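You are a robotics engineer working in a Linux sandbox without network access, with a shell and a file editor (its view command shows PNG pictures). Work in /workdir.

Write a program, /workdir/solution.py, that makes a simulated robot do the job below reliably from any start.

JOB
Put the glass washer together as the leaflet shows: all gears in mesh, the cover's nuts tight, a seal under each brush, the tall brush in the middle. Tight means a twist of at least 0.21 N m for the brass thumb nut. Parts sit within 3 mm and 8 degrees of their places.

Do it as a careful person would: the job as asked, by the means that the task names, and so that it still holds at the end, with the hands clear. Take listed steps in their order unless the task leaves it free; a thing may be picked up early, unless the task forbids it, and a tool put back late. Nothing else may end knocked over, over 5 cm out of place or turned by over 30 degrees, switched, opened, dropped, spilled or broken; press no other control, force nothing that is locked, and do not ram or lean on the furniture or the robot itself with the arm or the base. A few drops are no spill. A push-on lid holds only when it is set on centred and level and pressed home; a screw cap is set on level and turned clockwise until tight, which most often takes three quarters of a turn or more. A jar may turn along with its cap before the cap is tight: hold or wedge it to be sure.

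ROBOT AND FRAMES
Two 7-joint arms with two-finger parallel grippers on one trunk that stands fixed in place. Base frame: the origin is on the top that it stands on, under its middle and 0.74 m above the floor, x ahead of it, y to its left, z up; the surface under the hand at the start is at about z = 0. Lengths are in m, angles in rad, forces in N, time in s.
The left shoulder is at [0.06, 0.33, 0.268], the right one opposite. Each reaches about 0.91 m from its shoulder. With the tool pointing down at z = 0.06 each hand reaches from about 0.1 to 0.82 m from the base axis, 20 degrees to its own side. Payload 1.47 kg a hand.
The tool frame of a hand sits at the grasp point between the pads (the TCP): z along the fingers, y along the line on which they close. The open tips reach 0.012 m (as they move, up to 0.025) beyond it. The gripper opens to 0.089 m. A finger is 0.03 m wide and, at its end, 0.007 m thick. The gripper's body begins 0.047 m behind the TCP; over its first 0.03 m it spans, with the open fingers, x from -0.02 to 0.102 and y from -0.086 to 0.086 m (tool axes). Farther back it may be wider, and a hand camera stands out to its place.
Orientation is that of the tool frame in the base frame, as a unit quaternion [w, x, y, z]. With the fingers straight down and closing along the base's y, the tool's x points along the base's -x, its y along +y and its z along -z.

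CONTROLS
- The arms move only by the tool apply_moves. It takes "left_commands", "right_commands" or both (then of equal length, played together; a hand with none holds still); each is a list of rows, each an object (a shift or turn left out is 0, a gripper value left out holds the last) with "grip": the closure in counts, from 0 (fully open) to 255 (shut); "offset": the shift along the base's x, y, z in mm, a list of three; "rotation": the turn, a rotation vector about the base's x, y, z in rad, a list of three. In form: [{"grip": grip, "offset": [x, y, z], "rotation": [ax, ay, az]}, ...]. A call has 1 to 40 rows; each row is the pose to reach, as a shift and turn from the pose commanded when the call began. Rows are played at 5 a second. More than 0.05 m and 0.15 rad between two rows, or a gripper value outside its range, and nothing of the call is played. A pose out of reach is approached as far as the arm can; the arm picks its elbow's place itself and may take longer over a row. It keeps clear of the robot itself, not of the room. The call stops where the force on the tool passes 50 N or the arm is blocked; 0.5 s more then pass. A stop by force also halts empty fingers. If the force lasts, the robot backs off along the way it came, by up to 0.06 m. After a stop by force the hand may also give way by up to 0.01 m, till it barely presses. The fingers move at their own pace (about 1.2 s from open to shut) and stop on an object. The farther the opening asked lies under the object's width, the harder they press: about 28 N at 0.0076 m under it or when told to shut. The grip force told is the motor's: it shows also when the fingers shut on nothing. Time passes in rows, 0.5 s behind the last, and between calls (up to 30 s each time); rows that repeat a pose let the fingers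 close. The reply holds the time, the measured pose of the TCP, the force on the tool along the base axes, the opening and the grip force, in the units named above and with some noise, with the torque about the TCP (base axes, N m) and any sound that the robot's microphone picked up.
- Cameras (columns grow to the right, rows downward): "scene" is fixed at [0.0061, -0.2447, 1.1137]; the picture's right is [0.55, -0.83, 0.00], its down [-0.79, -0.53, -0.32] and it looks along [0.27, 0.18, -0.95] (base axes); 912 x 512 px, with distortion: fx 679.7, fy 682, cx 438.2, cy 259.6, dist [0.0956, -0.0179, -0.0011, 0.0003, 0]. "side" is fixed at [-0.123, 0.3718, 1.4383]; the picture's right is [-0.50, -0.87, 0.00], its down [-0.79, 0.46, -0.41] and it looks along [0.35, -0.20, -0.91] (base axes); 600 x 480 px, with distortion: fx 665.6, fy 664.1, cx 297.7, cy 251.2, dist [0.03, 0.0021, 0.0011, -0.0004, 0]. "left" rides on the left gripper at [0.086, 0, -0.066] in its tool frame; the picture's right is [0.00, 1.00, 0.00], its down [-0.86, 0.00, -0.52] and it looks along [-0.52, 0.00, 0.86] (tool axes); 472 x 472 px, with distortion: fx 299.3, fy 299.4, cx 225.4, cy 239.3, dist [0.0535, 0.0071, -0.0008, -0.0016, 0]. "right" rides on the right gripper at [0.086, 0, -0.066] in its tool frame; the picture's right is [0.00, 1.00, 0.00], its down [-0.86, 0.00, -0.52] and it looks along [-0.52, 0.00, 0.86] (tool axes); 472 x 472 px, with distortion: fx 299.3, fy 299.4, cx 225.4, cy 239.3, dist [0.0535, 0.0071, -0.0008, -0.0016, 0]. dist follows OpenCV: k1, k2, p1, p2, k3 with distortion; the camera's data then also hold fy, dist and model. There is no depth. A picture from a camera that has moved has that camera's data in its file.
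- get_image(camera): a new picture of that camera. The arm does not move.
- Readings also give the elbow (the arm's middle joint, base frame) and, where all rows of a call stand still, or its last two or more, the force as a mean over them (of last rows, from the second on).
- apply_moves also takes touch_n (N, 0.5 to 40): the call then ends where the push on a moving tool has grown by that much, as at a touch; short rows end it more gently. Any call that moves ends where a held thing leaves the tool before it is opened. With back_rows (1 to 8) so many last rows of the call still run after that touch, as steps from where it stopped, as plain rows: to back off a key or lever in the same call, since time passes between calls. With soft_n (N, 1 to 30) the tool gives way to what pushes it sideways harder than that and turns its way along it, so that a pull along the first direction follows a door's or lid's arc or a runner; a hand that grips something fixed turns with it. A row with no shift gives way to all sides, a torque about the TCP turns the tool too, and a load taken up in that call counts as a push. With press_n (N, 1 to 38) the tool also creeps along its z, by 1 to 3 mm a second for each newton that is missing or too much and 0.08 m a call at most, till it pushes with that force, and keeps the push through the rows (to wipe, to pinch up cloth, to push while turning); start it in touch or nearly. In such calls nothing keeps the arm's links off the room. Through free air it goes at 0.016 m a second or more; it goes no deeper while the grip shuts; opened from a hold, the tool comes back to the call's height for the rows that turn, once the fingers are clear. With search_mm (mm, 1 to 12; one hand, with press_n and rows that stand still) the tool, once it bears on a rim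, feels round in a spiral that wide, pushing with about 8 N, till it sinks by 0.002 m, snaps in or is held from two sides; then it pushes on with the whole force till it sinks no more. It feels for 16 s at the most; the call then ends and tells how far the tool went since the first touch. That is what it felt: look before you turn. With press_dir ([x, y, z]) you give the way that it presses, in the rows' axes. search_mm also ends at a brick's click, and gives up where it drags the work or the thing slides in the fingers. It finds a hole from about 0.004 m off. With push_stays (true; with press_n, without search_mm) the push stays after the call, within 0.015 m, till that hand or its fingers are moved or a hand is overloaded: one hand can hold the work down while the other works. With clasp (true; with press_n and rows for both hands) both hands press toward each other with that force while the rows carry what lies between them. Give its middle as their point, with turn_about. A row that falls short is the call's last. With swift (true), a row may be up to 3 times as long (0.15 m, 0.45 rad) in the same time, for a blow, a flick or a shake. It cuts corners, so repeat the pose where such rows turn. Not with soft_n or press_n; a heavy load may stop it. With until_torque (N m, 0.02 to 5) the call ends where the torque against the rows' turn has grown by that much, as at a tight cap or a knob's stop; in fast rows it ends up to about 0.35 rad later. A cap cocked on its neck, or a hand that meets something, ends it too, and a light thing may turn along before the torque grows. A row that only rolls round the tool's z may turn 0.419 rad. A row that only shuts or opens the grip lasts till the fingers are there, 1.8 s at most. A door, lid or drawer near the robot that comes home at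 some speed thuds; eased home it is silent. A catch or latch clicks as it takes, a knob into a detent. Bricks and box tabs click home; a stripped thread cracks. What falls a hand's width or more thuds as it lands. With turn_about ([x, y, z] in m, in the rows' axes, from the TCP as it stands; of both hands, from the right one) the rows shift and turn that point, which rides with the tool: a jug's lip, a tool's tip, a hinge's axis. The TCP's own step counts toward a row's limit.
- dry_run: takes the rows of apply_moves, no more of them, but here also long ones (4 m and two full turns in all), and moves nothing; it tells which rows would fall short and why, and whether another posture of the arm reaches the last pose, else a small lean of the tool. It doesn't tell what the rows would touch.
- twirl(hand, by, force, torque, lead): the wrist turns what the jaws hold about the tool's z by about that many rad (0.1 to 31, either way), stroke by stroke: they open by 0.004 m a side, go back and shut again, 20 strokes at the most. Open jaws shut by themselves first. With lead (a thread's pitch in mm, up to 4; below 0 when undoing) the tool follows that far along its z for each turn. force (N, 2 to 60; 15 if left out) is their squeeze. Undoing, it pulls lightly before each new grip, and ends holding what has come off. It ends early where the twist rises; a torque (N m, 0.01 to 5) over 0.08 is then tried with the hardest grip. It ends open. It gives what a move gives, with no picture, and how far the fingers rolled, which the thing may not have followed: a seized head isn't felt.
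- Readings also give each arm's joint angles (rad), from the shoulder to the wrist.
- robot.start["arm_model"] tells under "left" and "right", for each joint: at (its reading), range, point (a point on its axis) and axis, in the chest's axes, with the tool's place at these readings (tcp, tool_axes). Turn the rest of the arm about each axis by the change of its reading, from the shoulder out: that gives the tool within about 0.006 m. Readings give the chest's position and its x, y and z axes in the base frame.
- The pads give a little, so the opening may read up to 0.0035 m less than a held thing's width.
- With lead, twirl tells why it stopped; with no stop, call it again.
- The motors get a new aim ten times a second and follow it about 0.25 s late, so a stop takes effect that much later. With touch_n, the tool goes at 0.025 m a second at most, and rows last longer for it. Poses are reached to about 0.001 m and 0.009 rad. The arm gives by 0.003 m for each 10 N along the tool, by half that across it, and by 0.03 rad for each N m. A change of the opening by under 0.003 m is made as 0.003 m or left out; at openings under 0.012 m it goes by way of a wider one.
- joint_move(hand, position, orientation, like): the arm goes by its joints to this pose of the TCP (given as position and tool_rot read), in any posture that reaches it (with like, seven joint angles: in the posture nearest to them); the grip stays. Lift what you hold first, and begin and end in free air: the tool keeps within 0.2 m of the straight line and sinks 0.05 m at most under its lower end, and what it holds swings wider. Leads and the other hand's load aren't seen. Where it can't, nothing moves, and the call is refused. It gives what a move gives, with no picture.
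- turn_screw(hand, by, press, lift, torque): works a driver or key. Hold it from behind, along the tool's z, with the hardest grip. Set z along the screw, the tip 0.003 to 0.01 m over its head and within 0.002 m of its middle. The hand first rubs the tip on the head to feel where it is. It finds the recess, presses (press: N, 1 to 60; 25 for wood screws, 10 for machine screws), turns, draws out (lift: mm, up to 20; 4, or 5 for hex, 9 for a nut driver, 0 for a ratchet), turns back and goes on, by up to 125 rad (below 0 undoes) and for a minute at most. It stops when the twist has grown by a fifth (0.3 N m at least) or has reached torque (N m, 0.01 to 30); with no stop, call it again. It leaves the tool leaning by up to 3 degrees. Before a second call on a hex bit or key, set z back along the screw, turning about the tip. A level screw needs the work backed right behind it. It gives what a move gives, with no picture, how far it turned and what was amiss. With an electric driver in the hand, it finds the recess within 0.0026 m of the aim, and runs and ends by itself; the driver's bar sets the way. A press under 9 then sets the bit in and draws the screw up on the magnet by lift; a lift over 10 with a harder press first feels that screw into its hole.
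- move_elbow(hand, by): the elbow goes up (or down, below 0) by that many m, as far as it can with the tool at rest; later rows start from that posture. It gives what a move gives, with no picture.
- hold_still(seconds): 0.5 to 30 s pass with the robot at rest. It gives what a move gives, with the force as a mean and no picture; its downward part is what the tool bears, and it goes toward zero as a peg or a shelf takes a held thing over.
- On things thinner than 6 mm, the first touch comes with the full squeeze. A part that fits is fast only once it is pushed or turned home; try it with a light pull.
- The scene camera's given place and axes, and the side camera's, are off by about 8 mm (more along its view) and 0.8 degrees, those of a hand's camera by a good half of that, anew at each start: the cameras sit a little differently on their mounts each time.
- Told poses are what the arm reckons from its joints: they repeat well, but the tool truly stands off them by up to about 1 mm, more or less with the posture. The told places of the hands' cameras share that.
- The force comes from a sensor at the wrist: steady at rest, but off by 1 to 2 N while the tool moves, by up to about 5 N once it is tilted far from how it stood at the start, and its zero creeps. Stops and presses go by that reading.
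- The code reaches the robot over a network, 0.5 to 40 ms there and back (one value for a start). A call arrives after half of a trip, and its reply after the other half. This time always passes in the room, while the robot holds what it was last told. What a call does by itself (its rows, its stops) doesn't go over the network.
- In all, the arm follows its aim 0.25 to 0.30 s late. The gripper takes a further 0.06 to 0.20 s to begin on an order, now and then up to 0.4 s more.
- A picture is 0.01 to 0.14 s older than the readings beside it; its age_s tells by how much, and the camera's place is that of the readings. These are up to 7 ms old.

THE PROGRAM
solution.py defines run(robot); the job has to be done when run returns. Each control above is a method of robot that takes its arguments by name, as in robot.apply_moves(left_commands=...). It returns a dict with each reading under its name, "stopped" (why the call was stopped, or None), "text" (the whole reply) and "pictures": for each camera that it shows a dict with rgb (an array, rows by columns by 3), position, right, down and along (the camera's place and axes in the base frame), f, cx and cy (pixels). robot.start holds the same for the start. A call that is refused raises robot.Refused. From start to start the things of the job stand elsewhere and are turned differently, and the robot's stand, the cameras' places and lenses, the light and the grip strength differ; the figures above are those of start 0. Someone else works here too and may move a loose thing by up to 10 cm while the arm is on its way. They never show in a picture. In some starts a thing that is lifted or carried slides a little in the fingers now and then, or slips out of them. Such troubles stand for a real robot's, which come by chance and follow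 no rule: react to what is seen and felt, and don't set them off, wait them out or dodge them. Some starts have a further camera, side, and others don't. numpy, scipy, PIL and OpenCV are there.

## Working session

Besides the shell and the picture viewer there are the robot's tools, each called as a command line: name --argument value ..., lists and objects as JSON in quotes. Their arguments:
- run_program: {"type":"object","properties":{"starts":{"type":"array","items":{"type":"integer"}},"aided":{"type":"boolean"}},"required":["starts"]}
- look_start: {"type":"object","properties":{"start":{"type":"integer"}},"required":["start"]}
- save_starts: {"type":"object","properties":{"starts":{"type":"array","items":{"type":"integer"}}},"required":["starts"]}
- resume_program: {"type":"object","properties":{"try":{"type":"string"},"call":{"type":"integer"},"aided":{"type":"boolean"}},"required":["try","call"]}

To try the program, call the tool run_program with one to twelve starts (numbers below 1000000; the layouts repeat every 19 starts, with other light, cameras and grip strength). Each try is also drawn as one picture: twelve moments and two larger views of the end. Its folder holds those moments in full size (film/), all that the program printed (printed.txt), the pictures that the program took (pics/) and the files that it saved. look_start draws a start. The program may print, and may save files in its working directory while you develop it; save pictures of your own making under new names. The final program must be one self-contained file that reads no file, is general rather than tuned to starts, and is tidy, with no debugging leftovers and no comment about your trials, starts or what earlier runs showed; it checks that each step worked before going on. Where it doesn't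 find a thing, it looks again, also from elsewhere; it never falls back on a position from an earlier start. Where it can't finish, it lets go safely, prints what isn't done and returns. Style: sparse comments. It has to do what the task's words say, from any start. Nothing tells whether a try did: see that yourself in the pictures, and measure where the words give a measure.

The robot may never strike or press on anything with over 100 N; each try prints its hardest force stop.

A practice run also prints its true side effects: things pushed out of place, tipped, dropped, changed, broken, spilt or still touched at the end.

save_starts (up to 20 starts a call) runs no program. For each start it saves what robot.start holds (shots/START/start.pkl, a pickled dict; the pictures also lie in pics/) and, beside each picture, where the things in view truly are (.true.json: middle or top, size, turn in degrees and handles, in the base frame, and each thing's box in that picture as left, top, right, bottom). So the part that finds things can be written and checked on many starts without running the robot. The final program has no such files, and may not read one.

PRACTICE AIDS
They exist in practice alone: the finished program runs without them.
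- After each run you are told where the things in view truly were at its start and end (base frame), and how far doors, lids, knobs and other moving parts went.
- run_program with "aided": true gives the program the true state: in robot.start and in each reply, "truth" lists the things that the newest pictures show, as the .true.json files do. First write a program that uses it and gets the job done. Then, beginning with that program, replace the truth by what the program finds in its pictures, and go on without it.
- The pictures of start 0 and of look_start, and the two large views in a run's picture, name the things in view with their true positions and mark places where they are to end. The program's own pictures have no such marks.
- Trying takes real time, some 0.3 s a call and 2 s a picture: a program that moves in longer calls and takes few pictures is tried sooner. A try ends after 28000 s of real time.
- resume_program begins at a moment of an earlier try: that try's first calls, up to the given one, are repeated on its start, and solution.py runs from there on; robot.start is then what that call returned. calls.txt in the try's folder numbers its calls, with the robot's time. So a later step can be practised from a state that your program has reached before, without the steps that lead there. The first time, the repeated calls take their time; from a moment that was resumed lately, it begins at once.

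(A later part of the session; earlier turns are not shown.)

```bash
cd /workdir && cat src/f_job.py src/z_debug.py
```

```text
# ---------------------------------------------------------------- the job

TIGHT = 0.28  # N m, a third more than is asked
HEADINGS = np.arange(-180, 180, 5)


@dataclass(eq=False)
class Seat:
    """A place on the base, with the heights that a part's underside passes on its way there."""
    kind: Kind
    spot: tuple
    hover: float
    entry: float
    rest: float
    home: float
    force: float = 7

    @property
    def pose(self):
        return upright(*self.spot, self.home)


def leaflet(base):
    """The seats in the order of assembly."""
    deck, boss = RIM + PLATE, RIM + BOSS
    corners = sorted((p for p in PINS if any(p)), key=lambda p: carry(base.pose, (*p, 0))[1])
    low, high = deck + SEAL.height, boss + SEAL.height
    return ([Seat(PINION, DRIVE_PIN, 105, DRIVE_PIN_TOP, FLOOR, FLOOR)]
            + [Seat(GEAR, p, 110, PIN_TOP, FLOOR, FLOOR) for p in PINS]
            + [Seat(COVER, (0, 0), 155, SHAFT_TOP, RIM, RIM)]
            + [Seat(NUT, p, 115, STUD_TOP, STUD_TOP - 8, deck, 4) for p in STUDS]
            + [Seat(SEAL, p, 165, SHAFT_TOP, SHAFT_TOP - 13, deck if any(p) else boss, 25) for p in PINS]
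            + [Seat(SHORT_BRUSH, p, 160, SHAFT_TOP, low, low, 15) for p in corners]
            + [Seat(TALL_BRUSH, (0, 0), low + SHORT_BRUSH.height + 12, SHAFT_TOP, high, high, 15)])


def grasp_pose(kind, pose, heading, lean):
    tool, slant = tool_pose((0, 0, 0), heading, lean), np.sin(np.radians(lean))
    tip = fingertip(kind.width)
    on_axis = tool[:3, :3] @ (-14 * slant, 0, tip - min(kind.height - kind.hold, 30) / 2)
    tool[:3, 3] = pose[:3, 3] + (-on_axis[0], -on_axis[1], kind.hold + 14 * abs(slant) - tip * tool[2, 2])
    return tool


class Job:
    def __init__(self, robot):
        self.bench = Bench()
        self.arms = [Arm(robot, name, self.bench) for name in ('left', 'right')]
        self.busy = None
        self.to_do = None

    def run(self):
        for arm in self.arms:
            self.park(arm)
        self.persist(self.get_bearings)
        self.to_do = leaflet(self.bench.base)
        while self.to_do:
            seat = self.to_do[0]
            self.persist(self.put_on, seat)
            if seat.kind is NUT:
                self.persist(self.tighten, seat)
            self.to_do.pop(0)

    def persist(self, step, *arguments):
        for tries_left in reversed(range(5)):
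            try:
                return step(*arguments)
            except Trouble as trouble:
                if not tries_left:
                    raise
                print(f'Trying again: {trouble}')
                self.let_go()

    # ---- getting about

    def park(self, arm):
        y = max(330, arm.side * self.bench.base.position[1] + 340) if self.bench.base else 330
        arm.travel(tool_pose((390, arm.side * min(y, self.bench.extent(arm.side) - 130), 230), 0))

    def use(self, arm):
        if self.busy not in (None, arm):
            self.park(self.busy)
        self.busy = arm
        return arm

    def nearer_arm(self, position):
        return self.arms[int(position[1] < 0)]

    def easiest(self, arm, tools, discs, rise=0, without=None):
        """The cheapest of some tool poses: its cost and index."""
        tools = np.array(tools)
        costs = self.bench.crowding(tools, discs, 7, without)
        short = [group[costs[group].argmin()] for group in np.array_split(np.arange(len(tools)), min(len(tools), 12))]
        costs = costs[short] + arm.postures(tools[short], [rise])[1]
        return costs.min(), short[costs.argmin()]

    # ---- looking

    def overview(self, y, x=360):
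        arm = self.use(self.nearer_arm((x, y)))
        arm.travel(tool_pose((x, y, 300), 0, 25), WIDE)
        view = arm.look()
        if arm.mount is MOUNT:
            view.mount = arm.mount = calibrate([view])[0]
        return view

    def get_bearings(self):
        bench, stations = self.bench, (320, 110, -320, -110)
        views = [self.overview(y) for y in stations]
        bench.trays = find_trays(views)
        found = find(BASE, views, [], bench.support, 1)
        found = found or find(BASE, [self.overview(y, 440) for y in stations], [], bench.support, 1)
        if not found:
            raise Trouble('the base is not in sight')
        bench.base = found[0]
        close_views = [view for arm in self.arms[::-1] for view in self.circle_base(self.use(arm))]
        for view in views:
            view.mount = self.nearer_arm(view.tool[:3, 3]).mount
        self.survey(views + close_views)

    def circle_base(self, arm):
        base, views = self.bench.base, []
        for turned, lean, gap in ((130, 0, WIDE), (45, 20, 70), (-45, 20, 50), (-130, 0, 30)):
            heading = azimuth(base.position - arm.shoulder) + turned
            arm.travel(tool_pose(base.position + 220 * UP - 15 * toward(heading), heading, lean), gap)
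            views.append(arm.look())
            base.pose, share = measure(views[-1], base, [], 8)
            if share < .5:
                raise Trouble('the base is not where it was')
        ends = carry(base.pose, np.multiply((*DRIVE_PIN, DRIVE_PIN_TOP), [(1, 1, 1), (-1, -1, 1)]))
        glints = sum(sample(cv2.dilate(cv2.morphologyEx(view.channels['glint'], cv2.MORPH_TOPHAT, np.ones((15, 15))),
                                       np.ones((7, 7))), view.project(ends)) for view in views)
        base.pose = spun(base.pose, 180 * glints.argmax())
        arm.mount, base.pose = calibrate(views, base)
        for view in views:
            view.mount = arm.mount
        return views

    def take_stock(self, views):
        """Finds the loose parts anew; tells whether all are there."""
        bench, missing = self.bench, 0
        bench.loose = []
        for kind in (TALL_BRUSH, SHORT_BRUSH, GEAR, COVER, PINION, NUT, SEAL):
            count = kind.count - sum(part.kind is kind for part in bench.fitted)
            found = find(kind, views, bench.parts(), bench.support, count) if count else []
            bench.loose += found
            missing += count - len(found)
        return not missing

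    def survey(self, views=()):
        if views and self.take_stock(views):
            return
        stations = np.linspace(self.bench.extent(1) - 200, 200 - self.bench.extent(-1), 6)
        for x in (360, 470):
            views = [*views, *[self.overview(y, x) for y in stations]]
            if self.take_stock(views):
                return

    def track_base(self, view, load=None):
        bench = self.bench
        others = bench.assembly() + bench.loose + ([Part(load.kind, view.tool @ load.pose)] if load else [])
        cover = [part for part in others[:len(bench.fitted)] if part.kind is COVER]
        shafts = [part for part in others[:len(bench.fitted)] if part.kind is GEAR and cover]
        pose, share = measure(view, bench.base, others, 4, cover + shafts)
        if share > .45:
            bench.base.pose = pose
            if cover:
                pose, sure = measure(view, bench.base, others, 1, shafts)
                if sure > .5:
                    bench.base.pose = pose
        return share > .45

    # ---- handling

    def plan_grasp(self, arm, part, seat):
        """The cost, heading and lean of the best way to take a part to a seat."""
        kind, plans = part.kind, []
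        discs, goal = hand_discs(kind.opening), self.bench.base.pose @ seat.pose
        headings = azimuth(part.pose[:, 0]) + {PINION: HEADINGS[::9] + 22.5, COVER: HEADINGS[::18]}.get(kind, HEADINGS)
        for lean in (0, -15, 15, -30, 30, 40):
            penalty = abs(lean) / (8 if kind.height > 50 else 1)
            if plans and min(plans)[0] < penalty + 2:
                break
            there, best = self.easiest(arm, [grasp_pose(kind, part.pose, h, lean) for h in headings], discs,
                                       seat.hover, part)
            here, _ = self.easiest(arm, [grasp_pose(kind, goal, h, lean) for h in HEADINGS],
                                   hand_discs(kind.width + 8), seat.hover - seat.home)
            plans.append((there + here + penalty, headings[best] - azimuth(part.pose[:, 0]), lean))
        return min(plans)

    def choose(self, seat):
        if not any(part.kind is seat.kind for part in self.bench.loose):
            self.survey()
        parts = sorted((part for part in self.bench.loose if part.kind is seat.kind), key=lambda p: p.position[1])
        options = []
        for across, part in product((1, -1), parts):
            if all(cost > (8 if across > 0 else 35) for cost, *_ in options):
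                arm = self.nearer_arm(across * part.position)
                options.append((*self.plan_grasp(arm, part, seat), arm, part))
        if not options:
            raise Trouble(f'no {seat.kind.name} is in sight')
        cost, *choice = min(options, key=lambda option: option[0])
        if cost > 50:
            raise Trouble(f'no {seat.kind.name} is within reach')
        return choice

    def take(self, seat):
        bench, kind = self.bench, seat.kind
        for _ in range(4):
            turned, lean, arm, part = self.choose(seat)

            def grasp():
                return grasp_pose(kind, part.pose, azimuth(part.pose[:, 0]) + turned, lean)

            depth = kind.height - kind.hold
            self.use(arm).travel(raised(grasp(), depth + 35), kind.opening, depth + 35)
            part.pose, share = measure(arm.look(), part, bench.parts(), 6)
            if share > .5:
                break
            self.survey()
        else:
            raise Trouble(f'the {kind.name} is not where it was seen')
        arm.settle(raised(grasp(), depth + 6), (0, 0, 20))
        if arm.lower(grasp()[2, 3], 6, 5) > grasp()[2, 3] + 2.5:
            raise Trouble(f'the fingers met something at the {kind.name}')
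        arm.grip(kind.width - 3 if kind is SEAL else 0)
        if abs(arm.gap - kind.width) > 4:
            arm.grip(min(arm.gap + 20, WIDE))
            raise Trouble(f'the fingers missed the {kind.name}')
        bench.loose.remove(part)
        arm.load = Part(kind, inverse(arm.pose) @ part.pose)
        arm.load.pose[1, 3] = 0
        arm.rise(45, step=10)
        return arm

    def check_load(self, arm, view):
        pose, share = measure_held(view, arm.load.kind, arm.load.pose)
        if share < .4:
            raise Trouble(f'the {arm.load.kind.name} is not in the hand as it should be')
        arm.load.pose = pose

    def insert(self, arm, seat):
        """Brings the load down on its pin, stud or shaft till it rests."""
        def goal(spin, z):
            return at_height(spun(self.bench.base.pose @ seat.pose, spin), z) @ inverse(arm.load.pose)

        def press():
            return arm.lower(goal(spin, seat.rest - 3 - .3 * seat.force)[2, 3], seat.force) - goal(spin, 0)[2, 3]

        spins = (0, 180) if seat.kind is COVER else HEADINGS
        spin = spins[self.easiest(arm, [goal(s, seat.home) for s in spins], hand_discs(arm.gap + 8),
                                  seat.hover - seat.home)[1]]
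        arm.travel(goal(spin, seat.hover), dip=seat.hover - seat.home)
        for probe in [(0, 0, 0), *1.5 * toward(heading_of(arm.aim) + np.array([0, 180, 90, 270]))]:
            view = arm.look()
            self.check_load(arm, view)
            if seat.kind is not COVER:
                self.track_base(view, arm.load)
            arm.settle(frame(probe) @ goal(spin, seat.entry + 5), arm.load.position)
            z = press()
            for wiggle in (7, -14):
                if seat.kind is GEAR and seat.rest + 2 < z < seat.rest + 15:
                    arm.line(spun(raised(arm.aim, 2), wiggle))
                    z = press()
            if z < seat.rest + 2:
                return spin
            arm.rise(seat.hover - z, step=10)
        raise Trouble(f'the {seat.kind.name} does not go on')

    def put_on(self, seat):
        arm, kind = self.take(seat), seat.kind
        spin = self.insert(arm, seat)
        arm.grip(kind.width + 8)
        arm.load = None
        self.bench.fitted.append(Part(kind, spun(seat.pose, spin)))
        if kind is SEAL:
            self.push_seal(arm, seat)
        if kind is not NUT:
            arm.rise(max(kind.height, seat.entry - seat.home) - kind.hold + 30, step=20)
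            self.track_base(arm.look())

    def push_seal(self, arm, seat):
        """Straddles the shaft above the seal and pushes it home."""
        fork = 18.5
        home = seat.home + SEAL.height + fingertip(fork)
        arm.line(at_height(arm.aim, SHAFT_TOP + SEAL.height + fingertip(fork)), 15)
        arm.grip(fork)
        for overdrive in (6, 12):
            if arm.lower(home - overdrive, 38, 5) < home + 1.2:
                return
        raise Trouble('the seal does not go home')

    def stroke(self, arm):
        """How far the hand may roll to either side of where it is."""
        ends = []
        for way in (1, -1):
            joints, costs = arm.joints[None], []
            for angle in range(0, 111, 10):
                tool = spun(arm.aim, way * angle)[None]
                joints = arm.solve(joints, tool, 2)[0]
                costs.append(arm.strain(joints)[0] + self.bench.crowding(raised(tool, -6), hand_discs(36), 5)[0])
            ends.append(way * 10 * (np.cumprod(np.array(costs) < costs[0] + 3).sum() - 1))
        return ends

    def tighten(self, seat):
        arm = self.busy
        middle = heading_of(arm.aim)
        first, last = self.stroke(arm)

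        def roll(by, step, sink=0, **options):
            shares = np.linspace(0, 1, int(abs(by) / step) + 2)[1:]
            return arm.follow([raised(spun(arm.aim, by * s), -sink * s) for s in shares], **options)

        for _ in range(25):
            roll(first - wrap(heading_of(arm.aim) - middle), 23)
            slack = arm.twist
            arm.grip(NUT.width - 4)
            if abs(arm.gap - NUT.width) > 2.5:
                raise Trouble('the fingers missed the nut')
            if roll(last - first, 12, THREAD * (first - last) / 360, until_torque=.08):
                arm.grip(0)
                for _ in range(15):
                    roll(-2.9, 3)
                    if abs(arm.twist - slack) > TIGHT:
                        arm.grip(NUT.width + 8)
                        arm.rise(45)
                        self.track_base(arm.look())
                        return
            arm.grip(NUT.width + 8)
        raise Trouble('the nut does not get tight')

    def let_go(self):
        arm = self.busy
        if arm.load:
            arm.load = None
            arm.grip(WIDE)

    def stand_clear(self):
        self.let_go()
        self.park(self.busy)


def run(robot):
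    job = Job(robot)
    try:
        job.run()
    except Trouble as trouble:
        print(f'Stopped: {trouble}')
    job.stand_clear()


# ======== development only
import pickle, sys, time, traceback
np.set_printoptions(precision=2, suppress=True, linewidth=250)
_L = open('log.txt', 'w'); _V = []; _T0 = time.time(); _S = {'n': 0, 't': 0}
def _log(*a): print(*a, file=_L, flush=True)
def _where(): return '/'.join(f.name for f in traceback.extract_stack()[:-2] if f.name in Job.__dict__ and f.name not in ('run', 'persist') or f.name in ('travel', 'settle', 'lower', 'grip', 'roll', 'rise'))
def _lean(T): return np.degrees(np.arcsin(T[2, 0]))
def _hook(owner, name, after):
    f = owner[name] if isinstance(owner, dict) else getattr(owner, name)
    def g(*a, **k):
        x = f(*a, **k); after(x, *a, **k); return x
    owner.__setitem__(name, g) if isinstance(owner, dict) else setattr(owner, name, g)
def _read(x, arm, r):
    if not hasattr(arm, 'aim'): return
    _S['n'] += 1; _S['t'] = r['time']
    ex = {k: v for k, v in r.items() if k not in arm.robot.start and 'allow' not in k and 'mean' not in k and 'stopped' not in k}
    _log(f"{_S['n']} {r['time']:.1f} ({time.time() - _T0:.0f}) {arm.name[0]} {_where()}", arm.pose[:3, 3].round(1), f'h{heading_of(arm.pose):.1f}/{_lean(arm.pose):.1f} gap {arm.gap:.1f} g', r[arm.name + '_grip_force'], 'F', arm.force, f'M {arm.twist:.3f}', 'q', arm.joints, f'st {arm.strain(arm.joints[None])[0]:.0f}', (r['stopped'] or '')[:130], ex or '')
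_hook(Arm, 'read', _read)
def _pk(p): return p and (p.kind.name, p.pose.copy())
def _look(v, arm):
    _S['n'] += 1; b = arm.bench; v.n = _S['n']
    _V.append(dict(n=v.n, hand=arm.name, tag=_where(), position=v.tool[:3, 3].copy(), gap=v.gap, mount=v.mount, parts=[_pk(p) for p in b.parts()], load=_pk(arm.load), fitted=[_pk(p) for p in b.fitted], trays=b.trays))
_hook(Arm, 'look', _look)
def _measure(x, view, part, others, slack, riders=()):
    if 'find' not in [f.name for f in traceback.extract_stack()]:
        _log(f'  MEASURE {view.n} {part.kind.name} slack {slack}', x[0][:3, 3], 'moved', (x[0] - part.pose)[:2, 3], f'{wrap(azimuth(x[0][:, 0]) - azimuth(part.pose[:, 0])):.2f} share {x[1]:.2f}')
_hook(globals(), 'measure', _measure)
_hook(globals(), 'measure_held', lambda x, v, k, g: _log(f'  HELD {v.n} {k.name}', (x[0] - g)[:3, 3], 1000 * turn_between(g, x[0]), f'share {x[1]:.2f}'))
_hook(globals(), 'calibrate', lambda x, v, b=None: _log('  MOUNT', (inverse(MOUNT) @ x[0])[:3, 3], 1000 * turn_between(np.eye(4), inverse(MOUNT) @ x[0])))
_hook(Job, 'take_stock', lambda x, j, v: _log('  STOCK', x, ' '.join('%s(%d,%d,%d)' % (p.kind.name[:2], *p.position) for p in j.bench.loose)))
_hook(Arm, 'route', lambda x, a, g, d: _log(f'  ROUTE hazard {x[1]:.1f} stops {len(x[0])}', x[0][-1]))
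_hook(Job, 'plan_grasp', lambda x, j, a, p, s: _log('  PLAN', a.name, p.kind.name, p.position, np.array(x)))
_run = run
_print = print
def print(*a, **k):
    _print(*a, **k)
    if 'file' not in k: _print('PRINT', *a, file=_L, flush=True)
def run(robot):
    try: _run(robot)
    finally:
        pickle.dump(_V, open('views.pkl', 'wb')); print(f"sim {_S['t']:.0f} s, real {time.time() - _T0:.0f} s, cpu {time.process_time():.0f} s")
```

```bash
cd /workdir && cat src/b_vision.py src/c_find.py
```

```text
# ---------------------------------------------------------------- measuring in pictures

MOUNT = frame((86.4, 0, -66), turn([0, -0.5436, 0]) @ turn(np.pi / 2 * UP))


class View:
    """A picture of a hand camera."""

    def __init__(self, picture, position, gap, mount):
        axes = np.stack([picture['right'], picture['down'], picture['along']], 1)
        self.tool = frame(position, Rotation.from_matrix(axes).as_matrix() @ MOUNT[:3, :3].T)
        self.gap, self.mount = gap, mount
        self.focal = np.array([picture['f'], picture.get('fy', picture['f'])])
        self.centre = np.array([picture['cx'], picture['cy']])
        self.distortion = np.array(picture.get('dist', [0] * 5), float)
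        self.rgb = picture['rgb'].astype(np.float32)
        grey = self.rgb.mean(2)
        self.channels = {'any': self.rgb, 'dark': -grey, 'glint': 80 * np.log(grey + 10),
                         'fuzzy': cv2.GaussianBlur(-160 * np.log(grey + 20), (0, 0), 2),
                         'warm': 125 * (self.rgb[..., 0] - grey) / (grey + 10)}

    @property
    def camera(self):
        return self.tool @ self.mount

    def pixels(self, points):
        """Projects points that are given in the camera's frame."""
        x, y = np.clip(points[:, :2] / np.maximum(points[:, 2:], 1), -4, 4).T
        k1, k2, p1, p2, k3 = self.distortion
        r = np.minimum(x * x + y * y, 2)
        gain = 1 + r * (k1 + r * (k2 + r * k3)) + 2 * (p1 * y + p2 * x)
        return np.c_[x * gain + p2 * r, y * gain + p1 * r] * self.focal + self.centre

    def project(self, points):
        return self.pixels(carry(inverse(self.camera), points))

    def on_plane(self, pixels, z):
        flat = cv2.undistortPoints(((pixels - self.centre) / self.focal).reshape(-1, 1, 2), np.eye(3), self.distortion)
        rays = np.c_[flat[:, 0], np.ones(len(flat))] @ self.camera[:3, :3].T
        return self.camera[:3, 3] + rays * (z - self.camera[2, 3]) / np.minimum(rays[:, 2:], -0.01)

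    def layers(self, parts, hand=True):
        """For each pixel, the level of the highest known piece that covers it."""
        image = np.full(self.rgb.shape[:2], -100, np.float32)
        for pieces, pose in [(p.kind.pieces, p.pose) for p in parts] + hand * [(finger_pieces(self.gap), self.tool)]:
            self.outlines(pieces, inverse(self.camera) @ pose, pose[2, 3], image)
        return image

    def outlines(self, pieces, relative, z, layers, step=1.5):
        """Paints pieces into the layers; gives points along their outlines, as pixels too, and their normals."""
        found = []
        for piece in pieces:
            points = piece.points
            seen = carry(relative, points)
            if seen[:, 2].max() < 30:
                continue
            if seen[:, 2].min() < 20:
                points = clipped(points, seen[:, 2] - 20)
                seen = carry(relative, points)
            flat = seen[:, :2] / seen[:, 2:] * self.focal
            hull = cv2.convexHull(flat.astype(np.float32), returnPoints=False)[:, 0]
            hull = np.r_[hull, hull[0]]
            way = np.r_[0, np.cumsum(length(np.diff(flat[hull], axis=0)))]
            stops = np.linspace(0, way[-1], int(np.clip(way[-1] / step, 6, 1500)), endpoint=False)
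            weighted = np.c_[points[hull], np.ones(len(hull))] / seen[hull, 2:]
            weighted = np.stack([np.interp(stops, way, column) for column in weighted.T], 1)
            points = weighted[:, :3] / weighted[:, 3:]
            pixels = self.pixels(carry(relative, points))
            along = np.roll(pixels, -1, 0) - np.roll(pixels, 1, 0)
            paint(layers, pixels, z + piece.level)
            found.append((piece, points, pixels, along[:, ::-1] * (1, -1) / (length(along)[:, None] + 1e-9)))
        return found

    def edges(self, pixels, normals, contrast, reach):
        """Offsets along the normals to the best edges nearby, and whether there are any."""
        steps = np.arange(-reach - 1, reach + 1.01, .25)
        spots = (pixels[:, None] + normals[:, None] * steps[:, None]).astype(np.float32)
        profiles = cv2.remap(self.channels[contrast], spots, None, cv2.INTER_CUBIC, borderMode=cv2.BORDER_REPLICATE)
        slope, steps = profiles[:, :-6] - profiles[:, 6:], steps[3:-3]
        if contrast == 'any':
            slope = length(slope) / 1.7
        peaks = (slope[:, 1:-1] >= slope[:, :-2]) & (slope[:, 1:-1] >= slope[:, 2:])
        best = np.argmax(peaks * slope[:, 1:-1] * np.exp(-.35 * (steps[1:-1] / reach) ** 2), 1)
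        rows = np.arange(len(best))
        before, top, after = (slope[rows, best + k] for k in range(3))
        fine = np.clip(.5 * (before - after) / np.minimum(before - 2 * top + after, -1e-6), -1, 1)
        return steps[best + 1] + .25 * fine, peaks[rows, best] & (top > 4)

    def match(self, pieces, relative, z, layers, reach):
        """Rows of point, edge pixel, normal and weight, and the share of the outline in view that lies on edges."""
        layers, rows, hits = layers.copy(), [np.zeros((0, 8))], [np.zeros(8)]
        for piece, points, pixels, normals in self.outlines(pieces, relative, z, layers):
            level = z + piece.level
            free = ((points[:, 2] > piece.foot) & (sample(layers, pixels + 2 * normals, np.inf) < level - .05)
                    & (sample(layers, pixels - 1.5 * normals, np.inf) < level + .05))
            if piece.contrast and free.any():
                points, pixels, normals = points[free], pixels[free], normals[free]
                weight = .2 if piece.contrast == 'fuzzy' else 1
                offsets, found = self.edges(pixels, normals, piece.contrast, reach + 5 * (1 - weight))
                rows.append(np.c_[points, pixels + normals * offsets[:, None], normals, weight + 0 * offsets][found])
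                if weight == 1:
                    hits.append(found & (abs(offsets) < 1))
        return np.vstack(rows), np.concatenate(hits).mean()


def clipped(points, depth):
    """What remains of a convex set of points where depth is positive."""
    front, back = depth > 0, depth <= 0
    share = depth[front, None] / (depth[front, None] - depth[back])
    cuts = points[front, None] + share[..., None] * (points[back] - points[front, None])
    return np.vstack([points[front], cuts.reshape(-1, 3)])


def sample(image, pixels, outside=0):
    column, row = np.round(pixels).astype(int).T
    inside = (column > 1) & (row > 1) & (column < image.shape[1] - 2) & (row < image.shape[0] - 2)
    return np.where(inside, image[row * inside, column * inside], outside)


def paint(layers, outline, level):
    low = np.clip(outline.min(0), 0, layers.shape[::-1]).astype(int)
    high = np.clip(outline.max(0) + 2, 0, layers.shape[::-1]).astype(int)
    window = layers[low[1]:high[1], low[0]:high[0]]
    if window.size:
        mask = cv2.fillPoly(np.zeros(window.shape, np.uint8), [np.round(outline - low).astype(np.int32)], 1)
        window[(mask > 0) & (window < level)] = level


def fit(sights, relatives, spread, reaches, start=None):
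    """Finds the parameters that lay outlines on edges.

    A sight is (view, pieces, z, layers); relatives(parameters) gives each one's pose in its camera's frame.
    """
    prior = np.diag(np.array(spread, float) ** -2)
    x = np.zeros(len(spread)) if start is None else np.array(start, float)

    def matches(reach):
        return [view.match(pieces, relative, z, layers, reach)
                for (view, pieces, z, layers), relative in zip(sights, relatives(x))]

    def misses(at):
        return np.concatenate([((sight[0].pixels(carry(relative, m[:, :3])) - m[:, 3:5]) * m[:, 5:7]).sum(1) * m[:, 7]
                               for sight, relative, (m, _) in zip(sights, relatives(at), matched)])

    for reach in reaches:
        matched = matches(reach)
        miss = misses(x)
        slopes = np.stack([(misses(x + e / 100) - miss) * 100 for e in np.eye(len(x))], 1)
        step = 0 * x
        for _ in range(8):
            weighted = slopes.T / (1 + ((miss + slopes @ step) * 4 / reach) ** 2)
            step = -np.linalg.solve(weighted @ slopes + prior, weighted @ miss + prior @ x)
        x = x + step
    return x, [share for _, share in matches(3)]


def slid(pose, change):
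    """Moved about on its support."""
    return nudged(pose, np.r_[change[:2], 0, 0, 0, change[2]])


def measure(view, part, others, slack, riders=()):
    """Refines where a part stands, also by those that ride on it; gives its pose and how well it matches."""
    pieces = list(part.kind.pieces)
    for rider in riders:
        within = inverse(part.pose) @ rider.pose
        pieces += [Piece(carry(within, p.points), p.contrast, p.level + within[2, 3], p.foot + within[2, 3])
                   for p in rider.kind.pieces]
    layers = view.layers([other for other in others if other is not part and other not in riders])
    reach = max(slack * view.focal[0] / length(view.camera[:3, 3] - part.position), 2.5)
    x, (share,) = fit([(view, pieces, part.position[2], layers)],
                      lambda x: [inverse(view.camera) @ slid(part.pose, x)],
                      (slack, slack, 1000 * slack / part.kind.radius if part.kind.period else .01),
                      [reach, *np.geomspace(reach, 1.5, 4)])
    return slid(part.pose, x), share


def measure_held(view, kind, grasp):
    """Refines how a part lies between the pads; gives its pose in the tool frame and how well it matches."""
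    pads = frame((0, 0, fingertip(view.gap) - 8))

    def shifted(x):
        return pads @ nudge([*x[:5], 0]) @ inverse(pads) @ grasp @ nudge([0, 0, 0, 0, 0, x[5]])

    x, (share,) = fit([(view, kind.pieces, 0, view.layers([]))], lambda x: [inverse(view.mount) @ shifted(x)],
                      (1, .1, .5, .5, 5, 50 if kind.period else .01), (12, 12, 8, 5, 3, 2, 1.5))
    return shifted(x), share


def calibrate(views, base=None, others=()):
    """Finds how the camera sits on the hand: from the fingers, and from the base seen from several sides."""
    mount = views[0].mount
    sights = [(view, finger_pieces(view.gap), 0, view.layers([], hand=False)) for view in views]
    if base is None:
        x, _ = fit(sights, lambda x: [inverse(mount @ nudge(x))] * len(views), [10] * 3 + [3] * 3,
                   (25, 20, 15, 10, 5, 3, 2, 1.5))
        return mount @ nudge(x), None

    def relatives(x):
        camera, place = inverse(mount @ nudge(x)), slid(base.pose, x[6:9])
        return [camera] * len(views) + [camera @ inverse(view.tool @ nudge(error)) @ place
                                        for view, error in zip(views, x[9:].reshape(-1, 6))]

    sights += [(view, BASE.pieces, 0, view.layers(others)) for view in views]
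    x, _ = fit(sights, relatives, [10] * 8 + [50] + ([.2] * 3 + [.7] * 3) * len(views), (6, 5, 4, 3, 2, 1.5, 1.5))
    return mount @ nudge(x), slid(base.pose, x[6:9])


# ---------------------------------------------------------------- finding parts

CELL = 2
GRID = np.stack(np.meshgrid(np.arange(-40, 680, CELL), np.arange(-720, 720, CELL), [0.0]), -1)[:, :, 0]
HUES = {SEAL: (-20, 10), PINION: (10, 29), NUT: (29, 62), TALL_BRUSH: (-155, -115), 'tray': (125, 175)}


def colour_mask(view, kind):
    rgb = cv2.GaussianBlur(view.rgb, (0, 0), .8)
    grey = rgb.mean(2)
    plain = (grey > 70) & (grey < 235) & (np.ptp(rgb, axis=2) < .35 * grey) & (rgb[..., 1] < 1.07 * grey)
    white = np.median(np.vstack([rgb[plain], (150, 140, 130)]), 0)
    hue, saturation, value = cv2.split(cv2.cvtColor((rgb / white).astype(np.float32), cv2.COLOR_RGB2HSV))
    if kind is SHORT_BRUSH:
        return value < .42
    low, high = HUES[kind]
    vivid = {TALL_BRUSH: .6, 'tray': .22}.get(kind, .36)
    return (wrap(hue) > low) & (wrap(hue) < high) & (saturation > vivid) & (value > .2)


def top_view(views, images, layers, z, step=1):
    """The images blended on a level plane, leaving out what known things hide; NaN where unseen."""
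    points = (GRID[::step, ::step] + z * UP).reshape(-1, 3)
    total = weights = 0
    for view, image, levels in zip(views, images, layers):
        pixels = view.project(points).astype(np.float32).reshape(len(GRID) // step, -1, 2)
        distance = length(points - view.camera[:3, 3]).reshape(pixels.shape[:2])
        free = (cv2.dilate(levels, np.ones((5, 5))) < z).astype(np.uint8)
        weight = cv2.remap(free, pixels, None, cv2.INTER_NEAREST) * (distance < 620) / distance ** 3
        total = total + weight * cv2.remap(image.astype(np.float32), pixels, None, cv2.INTER_LINEAR)
        weights = weights + weight
    return total / np.where(weights > 0, weights, np.nan)


def ring_mean(image, inner, outer, waves=0):
    """For each cell, the mean over a ring round it, or the strength and phase of a wave along that ring."""
    side = np.arange(-(outer // CELL), outer // CELL + 1) * CELL
    offsets = side + 1j * side[:, None]
    ring = (abs(offsets) >= inner) & (abs(offsets) <= outer)
    kernel = ring * np.exp(1j * waves * np.angle(offsets)) / ring.sum()
    image = np.nan_to_num(image)
    return cv2.filter2D(image, -1, kernel.real) + (1j * cv2.filter2D(image, -1, kernel.imag) if waves else 0)


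def peaks(score, least, spacing, most=10):
    score = np.nan_to_num(score)
    for _ in range(most):
        cell = np.unravel_index(score.argmax(), score.shape)
        if score[cell] < least:
            return
        yield cell
        cv2.circle(score, (int(cell[1]), int(cell[0])), spacing // CELL, 0, -1)


def spot_coloured(kind, views, layers, z):
    seen = top_view(views, [colour_mask(view, kind) for view in views], layers, z + 8)
    radius = int(kind.radius) + 2
    score = ring_mean(seen, 0, radius) - 2 * ring_mean(seen, radius + 5, radius + 10)
    return [upright(*GRID[cell]) for cell in peaks(score, .27, 24)]


def spot_gears(kind, views, layers, z):
    grey = top_view(views, [view.channels['glint'] for view in views], layers, z + 9)
    seen = np.isfinite(grey) * 1.0
    detail = np.tanh((grey - ring_mean(grey, 0, 8) / (ring_mean(seen, 0, 8) + 1e-6)) / 5)
    wave = ring_mean(detail, 24, 31, 12)
    return [upright(*GRID[cell], np.angle(wave[cell], deg=True) / 12 + flip)
            for cell in peaks(abs(wave), .17, 50) for flip in (0, 15)]


def spot_brushes(kind, views, layers, z):
    masks = [colour_mask(view, kind) for view in views]
    slices = [top_view(views, masks, layers, z + h) for h in np.linspace(15, kind.height - 30, 4)]
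    cap = top_view(views, [view.channels['glint'] for view in views], layers, z + kind.height)
    body = np.mean([ring_mean(cut, 13, 21) - .5 * ring_mean(cut, 32, 42) for cut in slices], 0)
    score = body + np.clip(ring_mean(cap, 0, 8) - ring_mean(cap, 13, 19), -50, 50) / 250
    return [upright(*GRID[cell]) for cell in peaks(score * (body > .35), .55, 44)]


def spot_plates(kind, views, layers, z):
    """Looks for the rectangle that base and cover share."""
    corners = kind.pieces[0].points
    grey = top_view(views, [view.rgb[..., 0] ** .5 for view in views], layers, z + corners[:, 2].max(), 2)
    down, across = np.gradient(cv2.GaussianBlur(grey, (5, 5), 1))
    slope = np.nan_to_num(across + 1j * down)
    grain = np.fft.fft2(slope ** 2 / (abs(slope) ** 2 + .03))
    (w, h, _), run = corners.max(0), np.linspace(-1, 1, 50)
    outline = np.r_[w + 1j * h * run, -w + 1j * h * run, w * run + 1j * h, w * run - 1j * h] / (2 * CELL)
    found = []
    for yaw in np.arange(0, 180, 2.5):
        spin, template = np.exp(1j * np.radians(yaw)), np.zeros(grey.shape, complex)
        cells = np.round(outline * spin)
        np.add.at(template, (cells.imag.astype(int), cells.real.astype(int)), np.repeat([1, -1], 100) * spin ** 2 / 200)
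        score = np.fft.ifft2(grain * np.fft.fft2(template).conj()).real
        found += [(score[cell], upright(*GRID[::2, ::2][cell], yaw)) for cell in peaks(score, .3, 10, 4)]
    poses = []
    for _, pose in sorted(found, key=lambda item: -item[0]):
        if all(apart(pose, other) > 12 for other in poses):
            poses.append(pose)
    return poses[:5]


SPOTTERS = {BASE: spot_plates, COVER: spot_plates, GEAR: spot_gears, TALL_BRUSH: spot_brushes, SHORT_BRUSH: spot_brushes}


def find_trays(views):
    green = top_view(views, [colour_mask(view, 'tray') for view in views], [view.layers([]) for view in views], 10)
    mask = cv2.morphologyEx((green > .4).astype(np.uint8), cv2.MORPH_CLOSE, np.ones((25, 25)))
    outlines = cv2.findContours(mask, cv2.RETR_EXTERNAL, cv2.CHAIN_APPROX_SIMPLE)[0]
    return [(upright(*GRID[0, 0, :2] + CELL * np.array(centre), 0, yaw), np.array(size) * CELL / 2)
            for centre, size, yaw in map(cv2.minAreaRect, outlines) if min(size) * CELL > 150]


def find(kind, views, others, support, count):
    """The best standing parts of a kind in the views, besides the others; support gives the height under a place."""
    layers = [view.layers(others) for view in views]
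    scored = []
    for pose in SPOTTERS.get(kind, spot_coloured)(kind, views, layers, 0 if kind is BASE else 4):
        part = Part(kind, at_height(pose, 0 if kind is BASE else support(pose)))
        points = carry(part.pose, np.vstack([piece.points for piece in kind.pieces[:2]]))
        worth = [(sample(levels, view.project(points), np.inf) < points[:, 2]).mean() ** 3
                 / length(view.camera[:3, 3] - part.position) for view, levels in zip(views, layers)]
        part.pose, share = measure(views[np.argmax(worth)], part, others, 8)
        scored.append((share, part))
    found = []
    for share, part in sorted(scored, key=lambda item: -item[0]):
        alone = all(apart(part.pose, other.pose) > 22 for other in found + others)
        if alone and share > (.7 if kind in (BASE, COVER) else .5):
            found.append(part)
    return found[:count]
```

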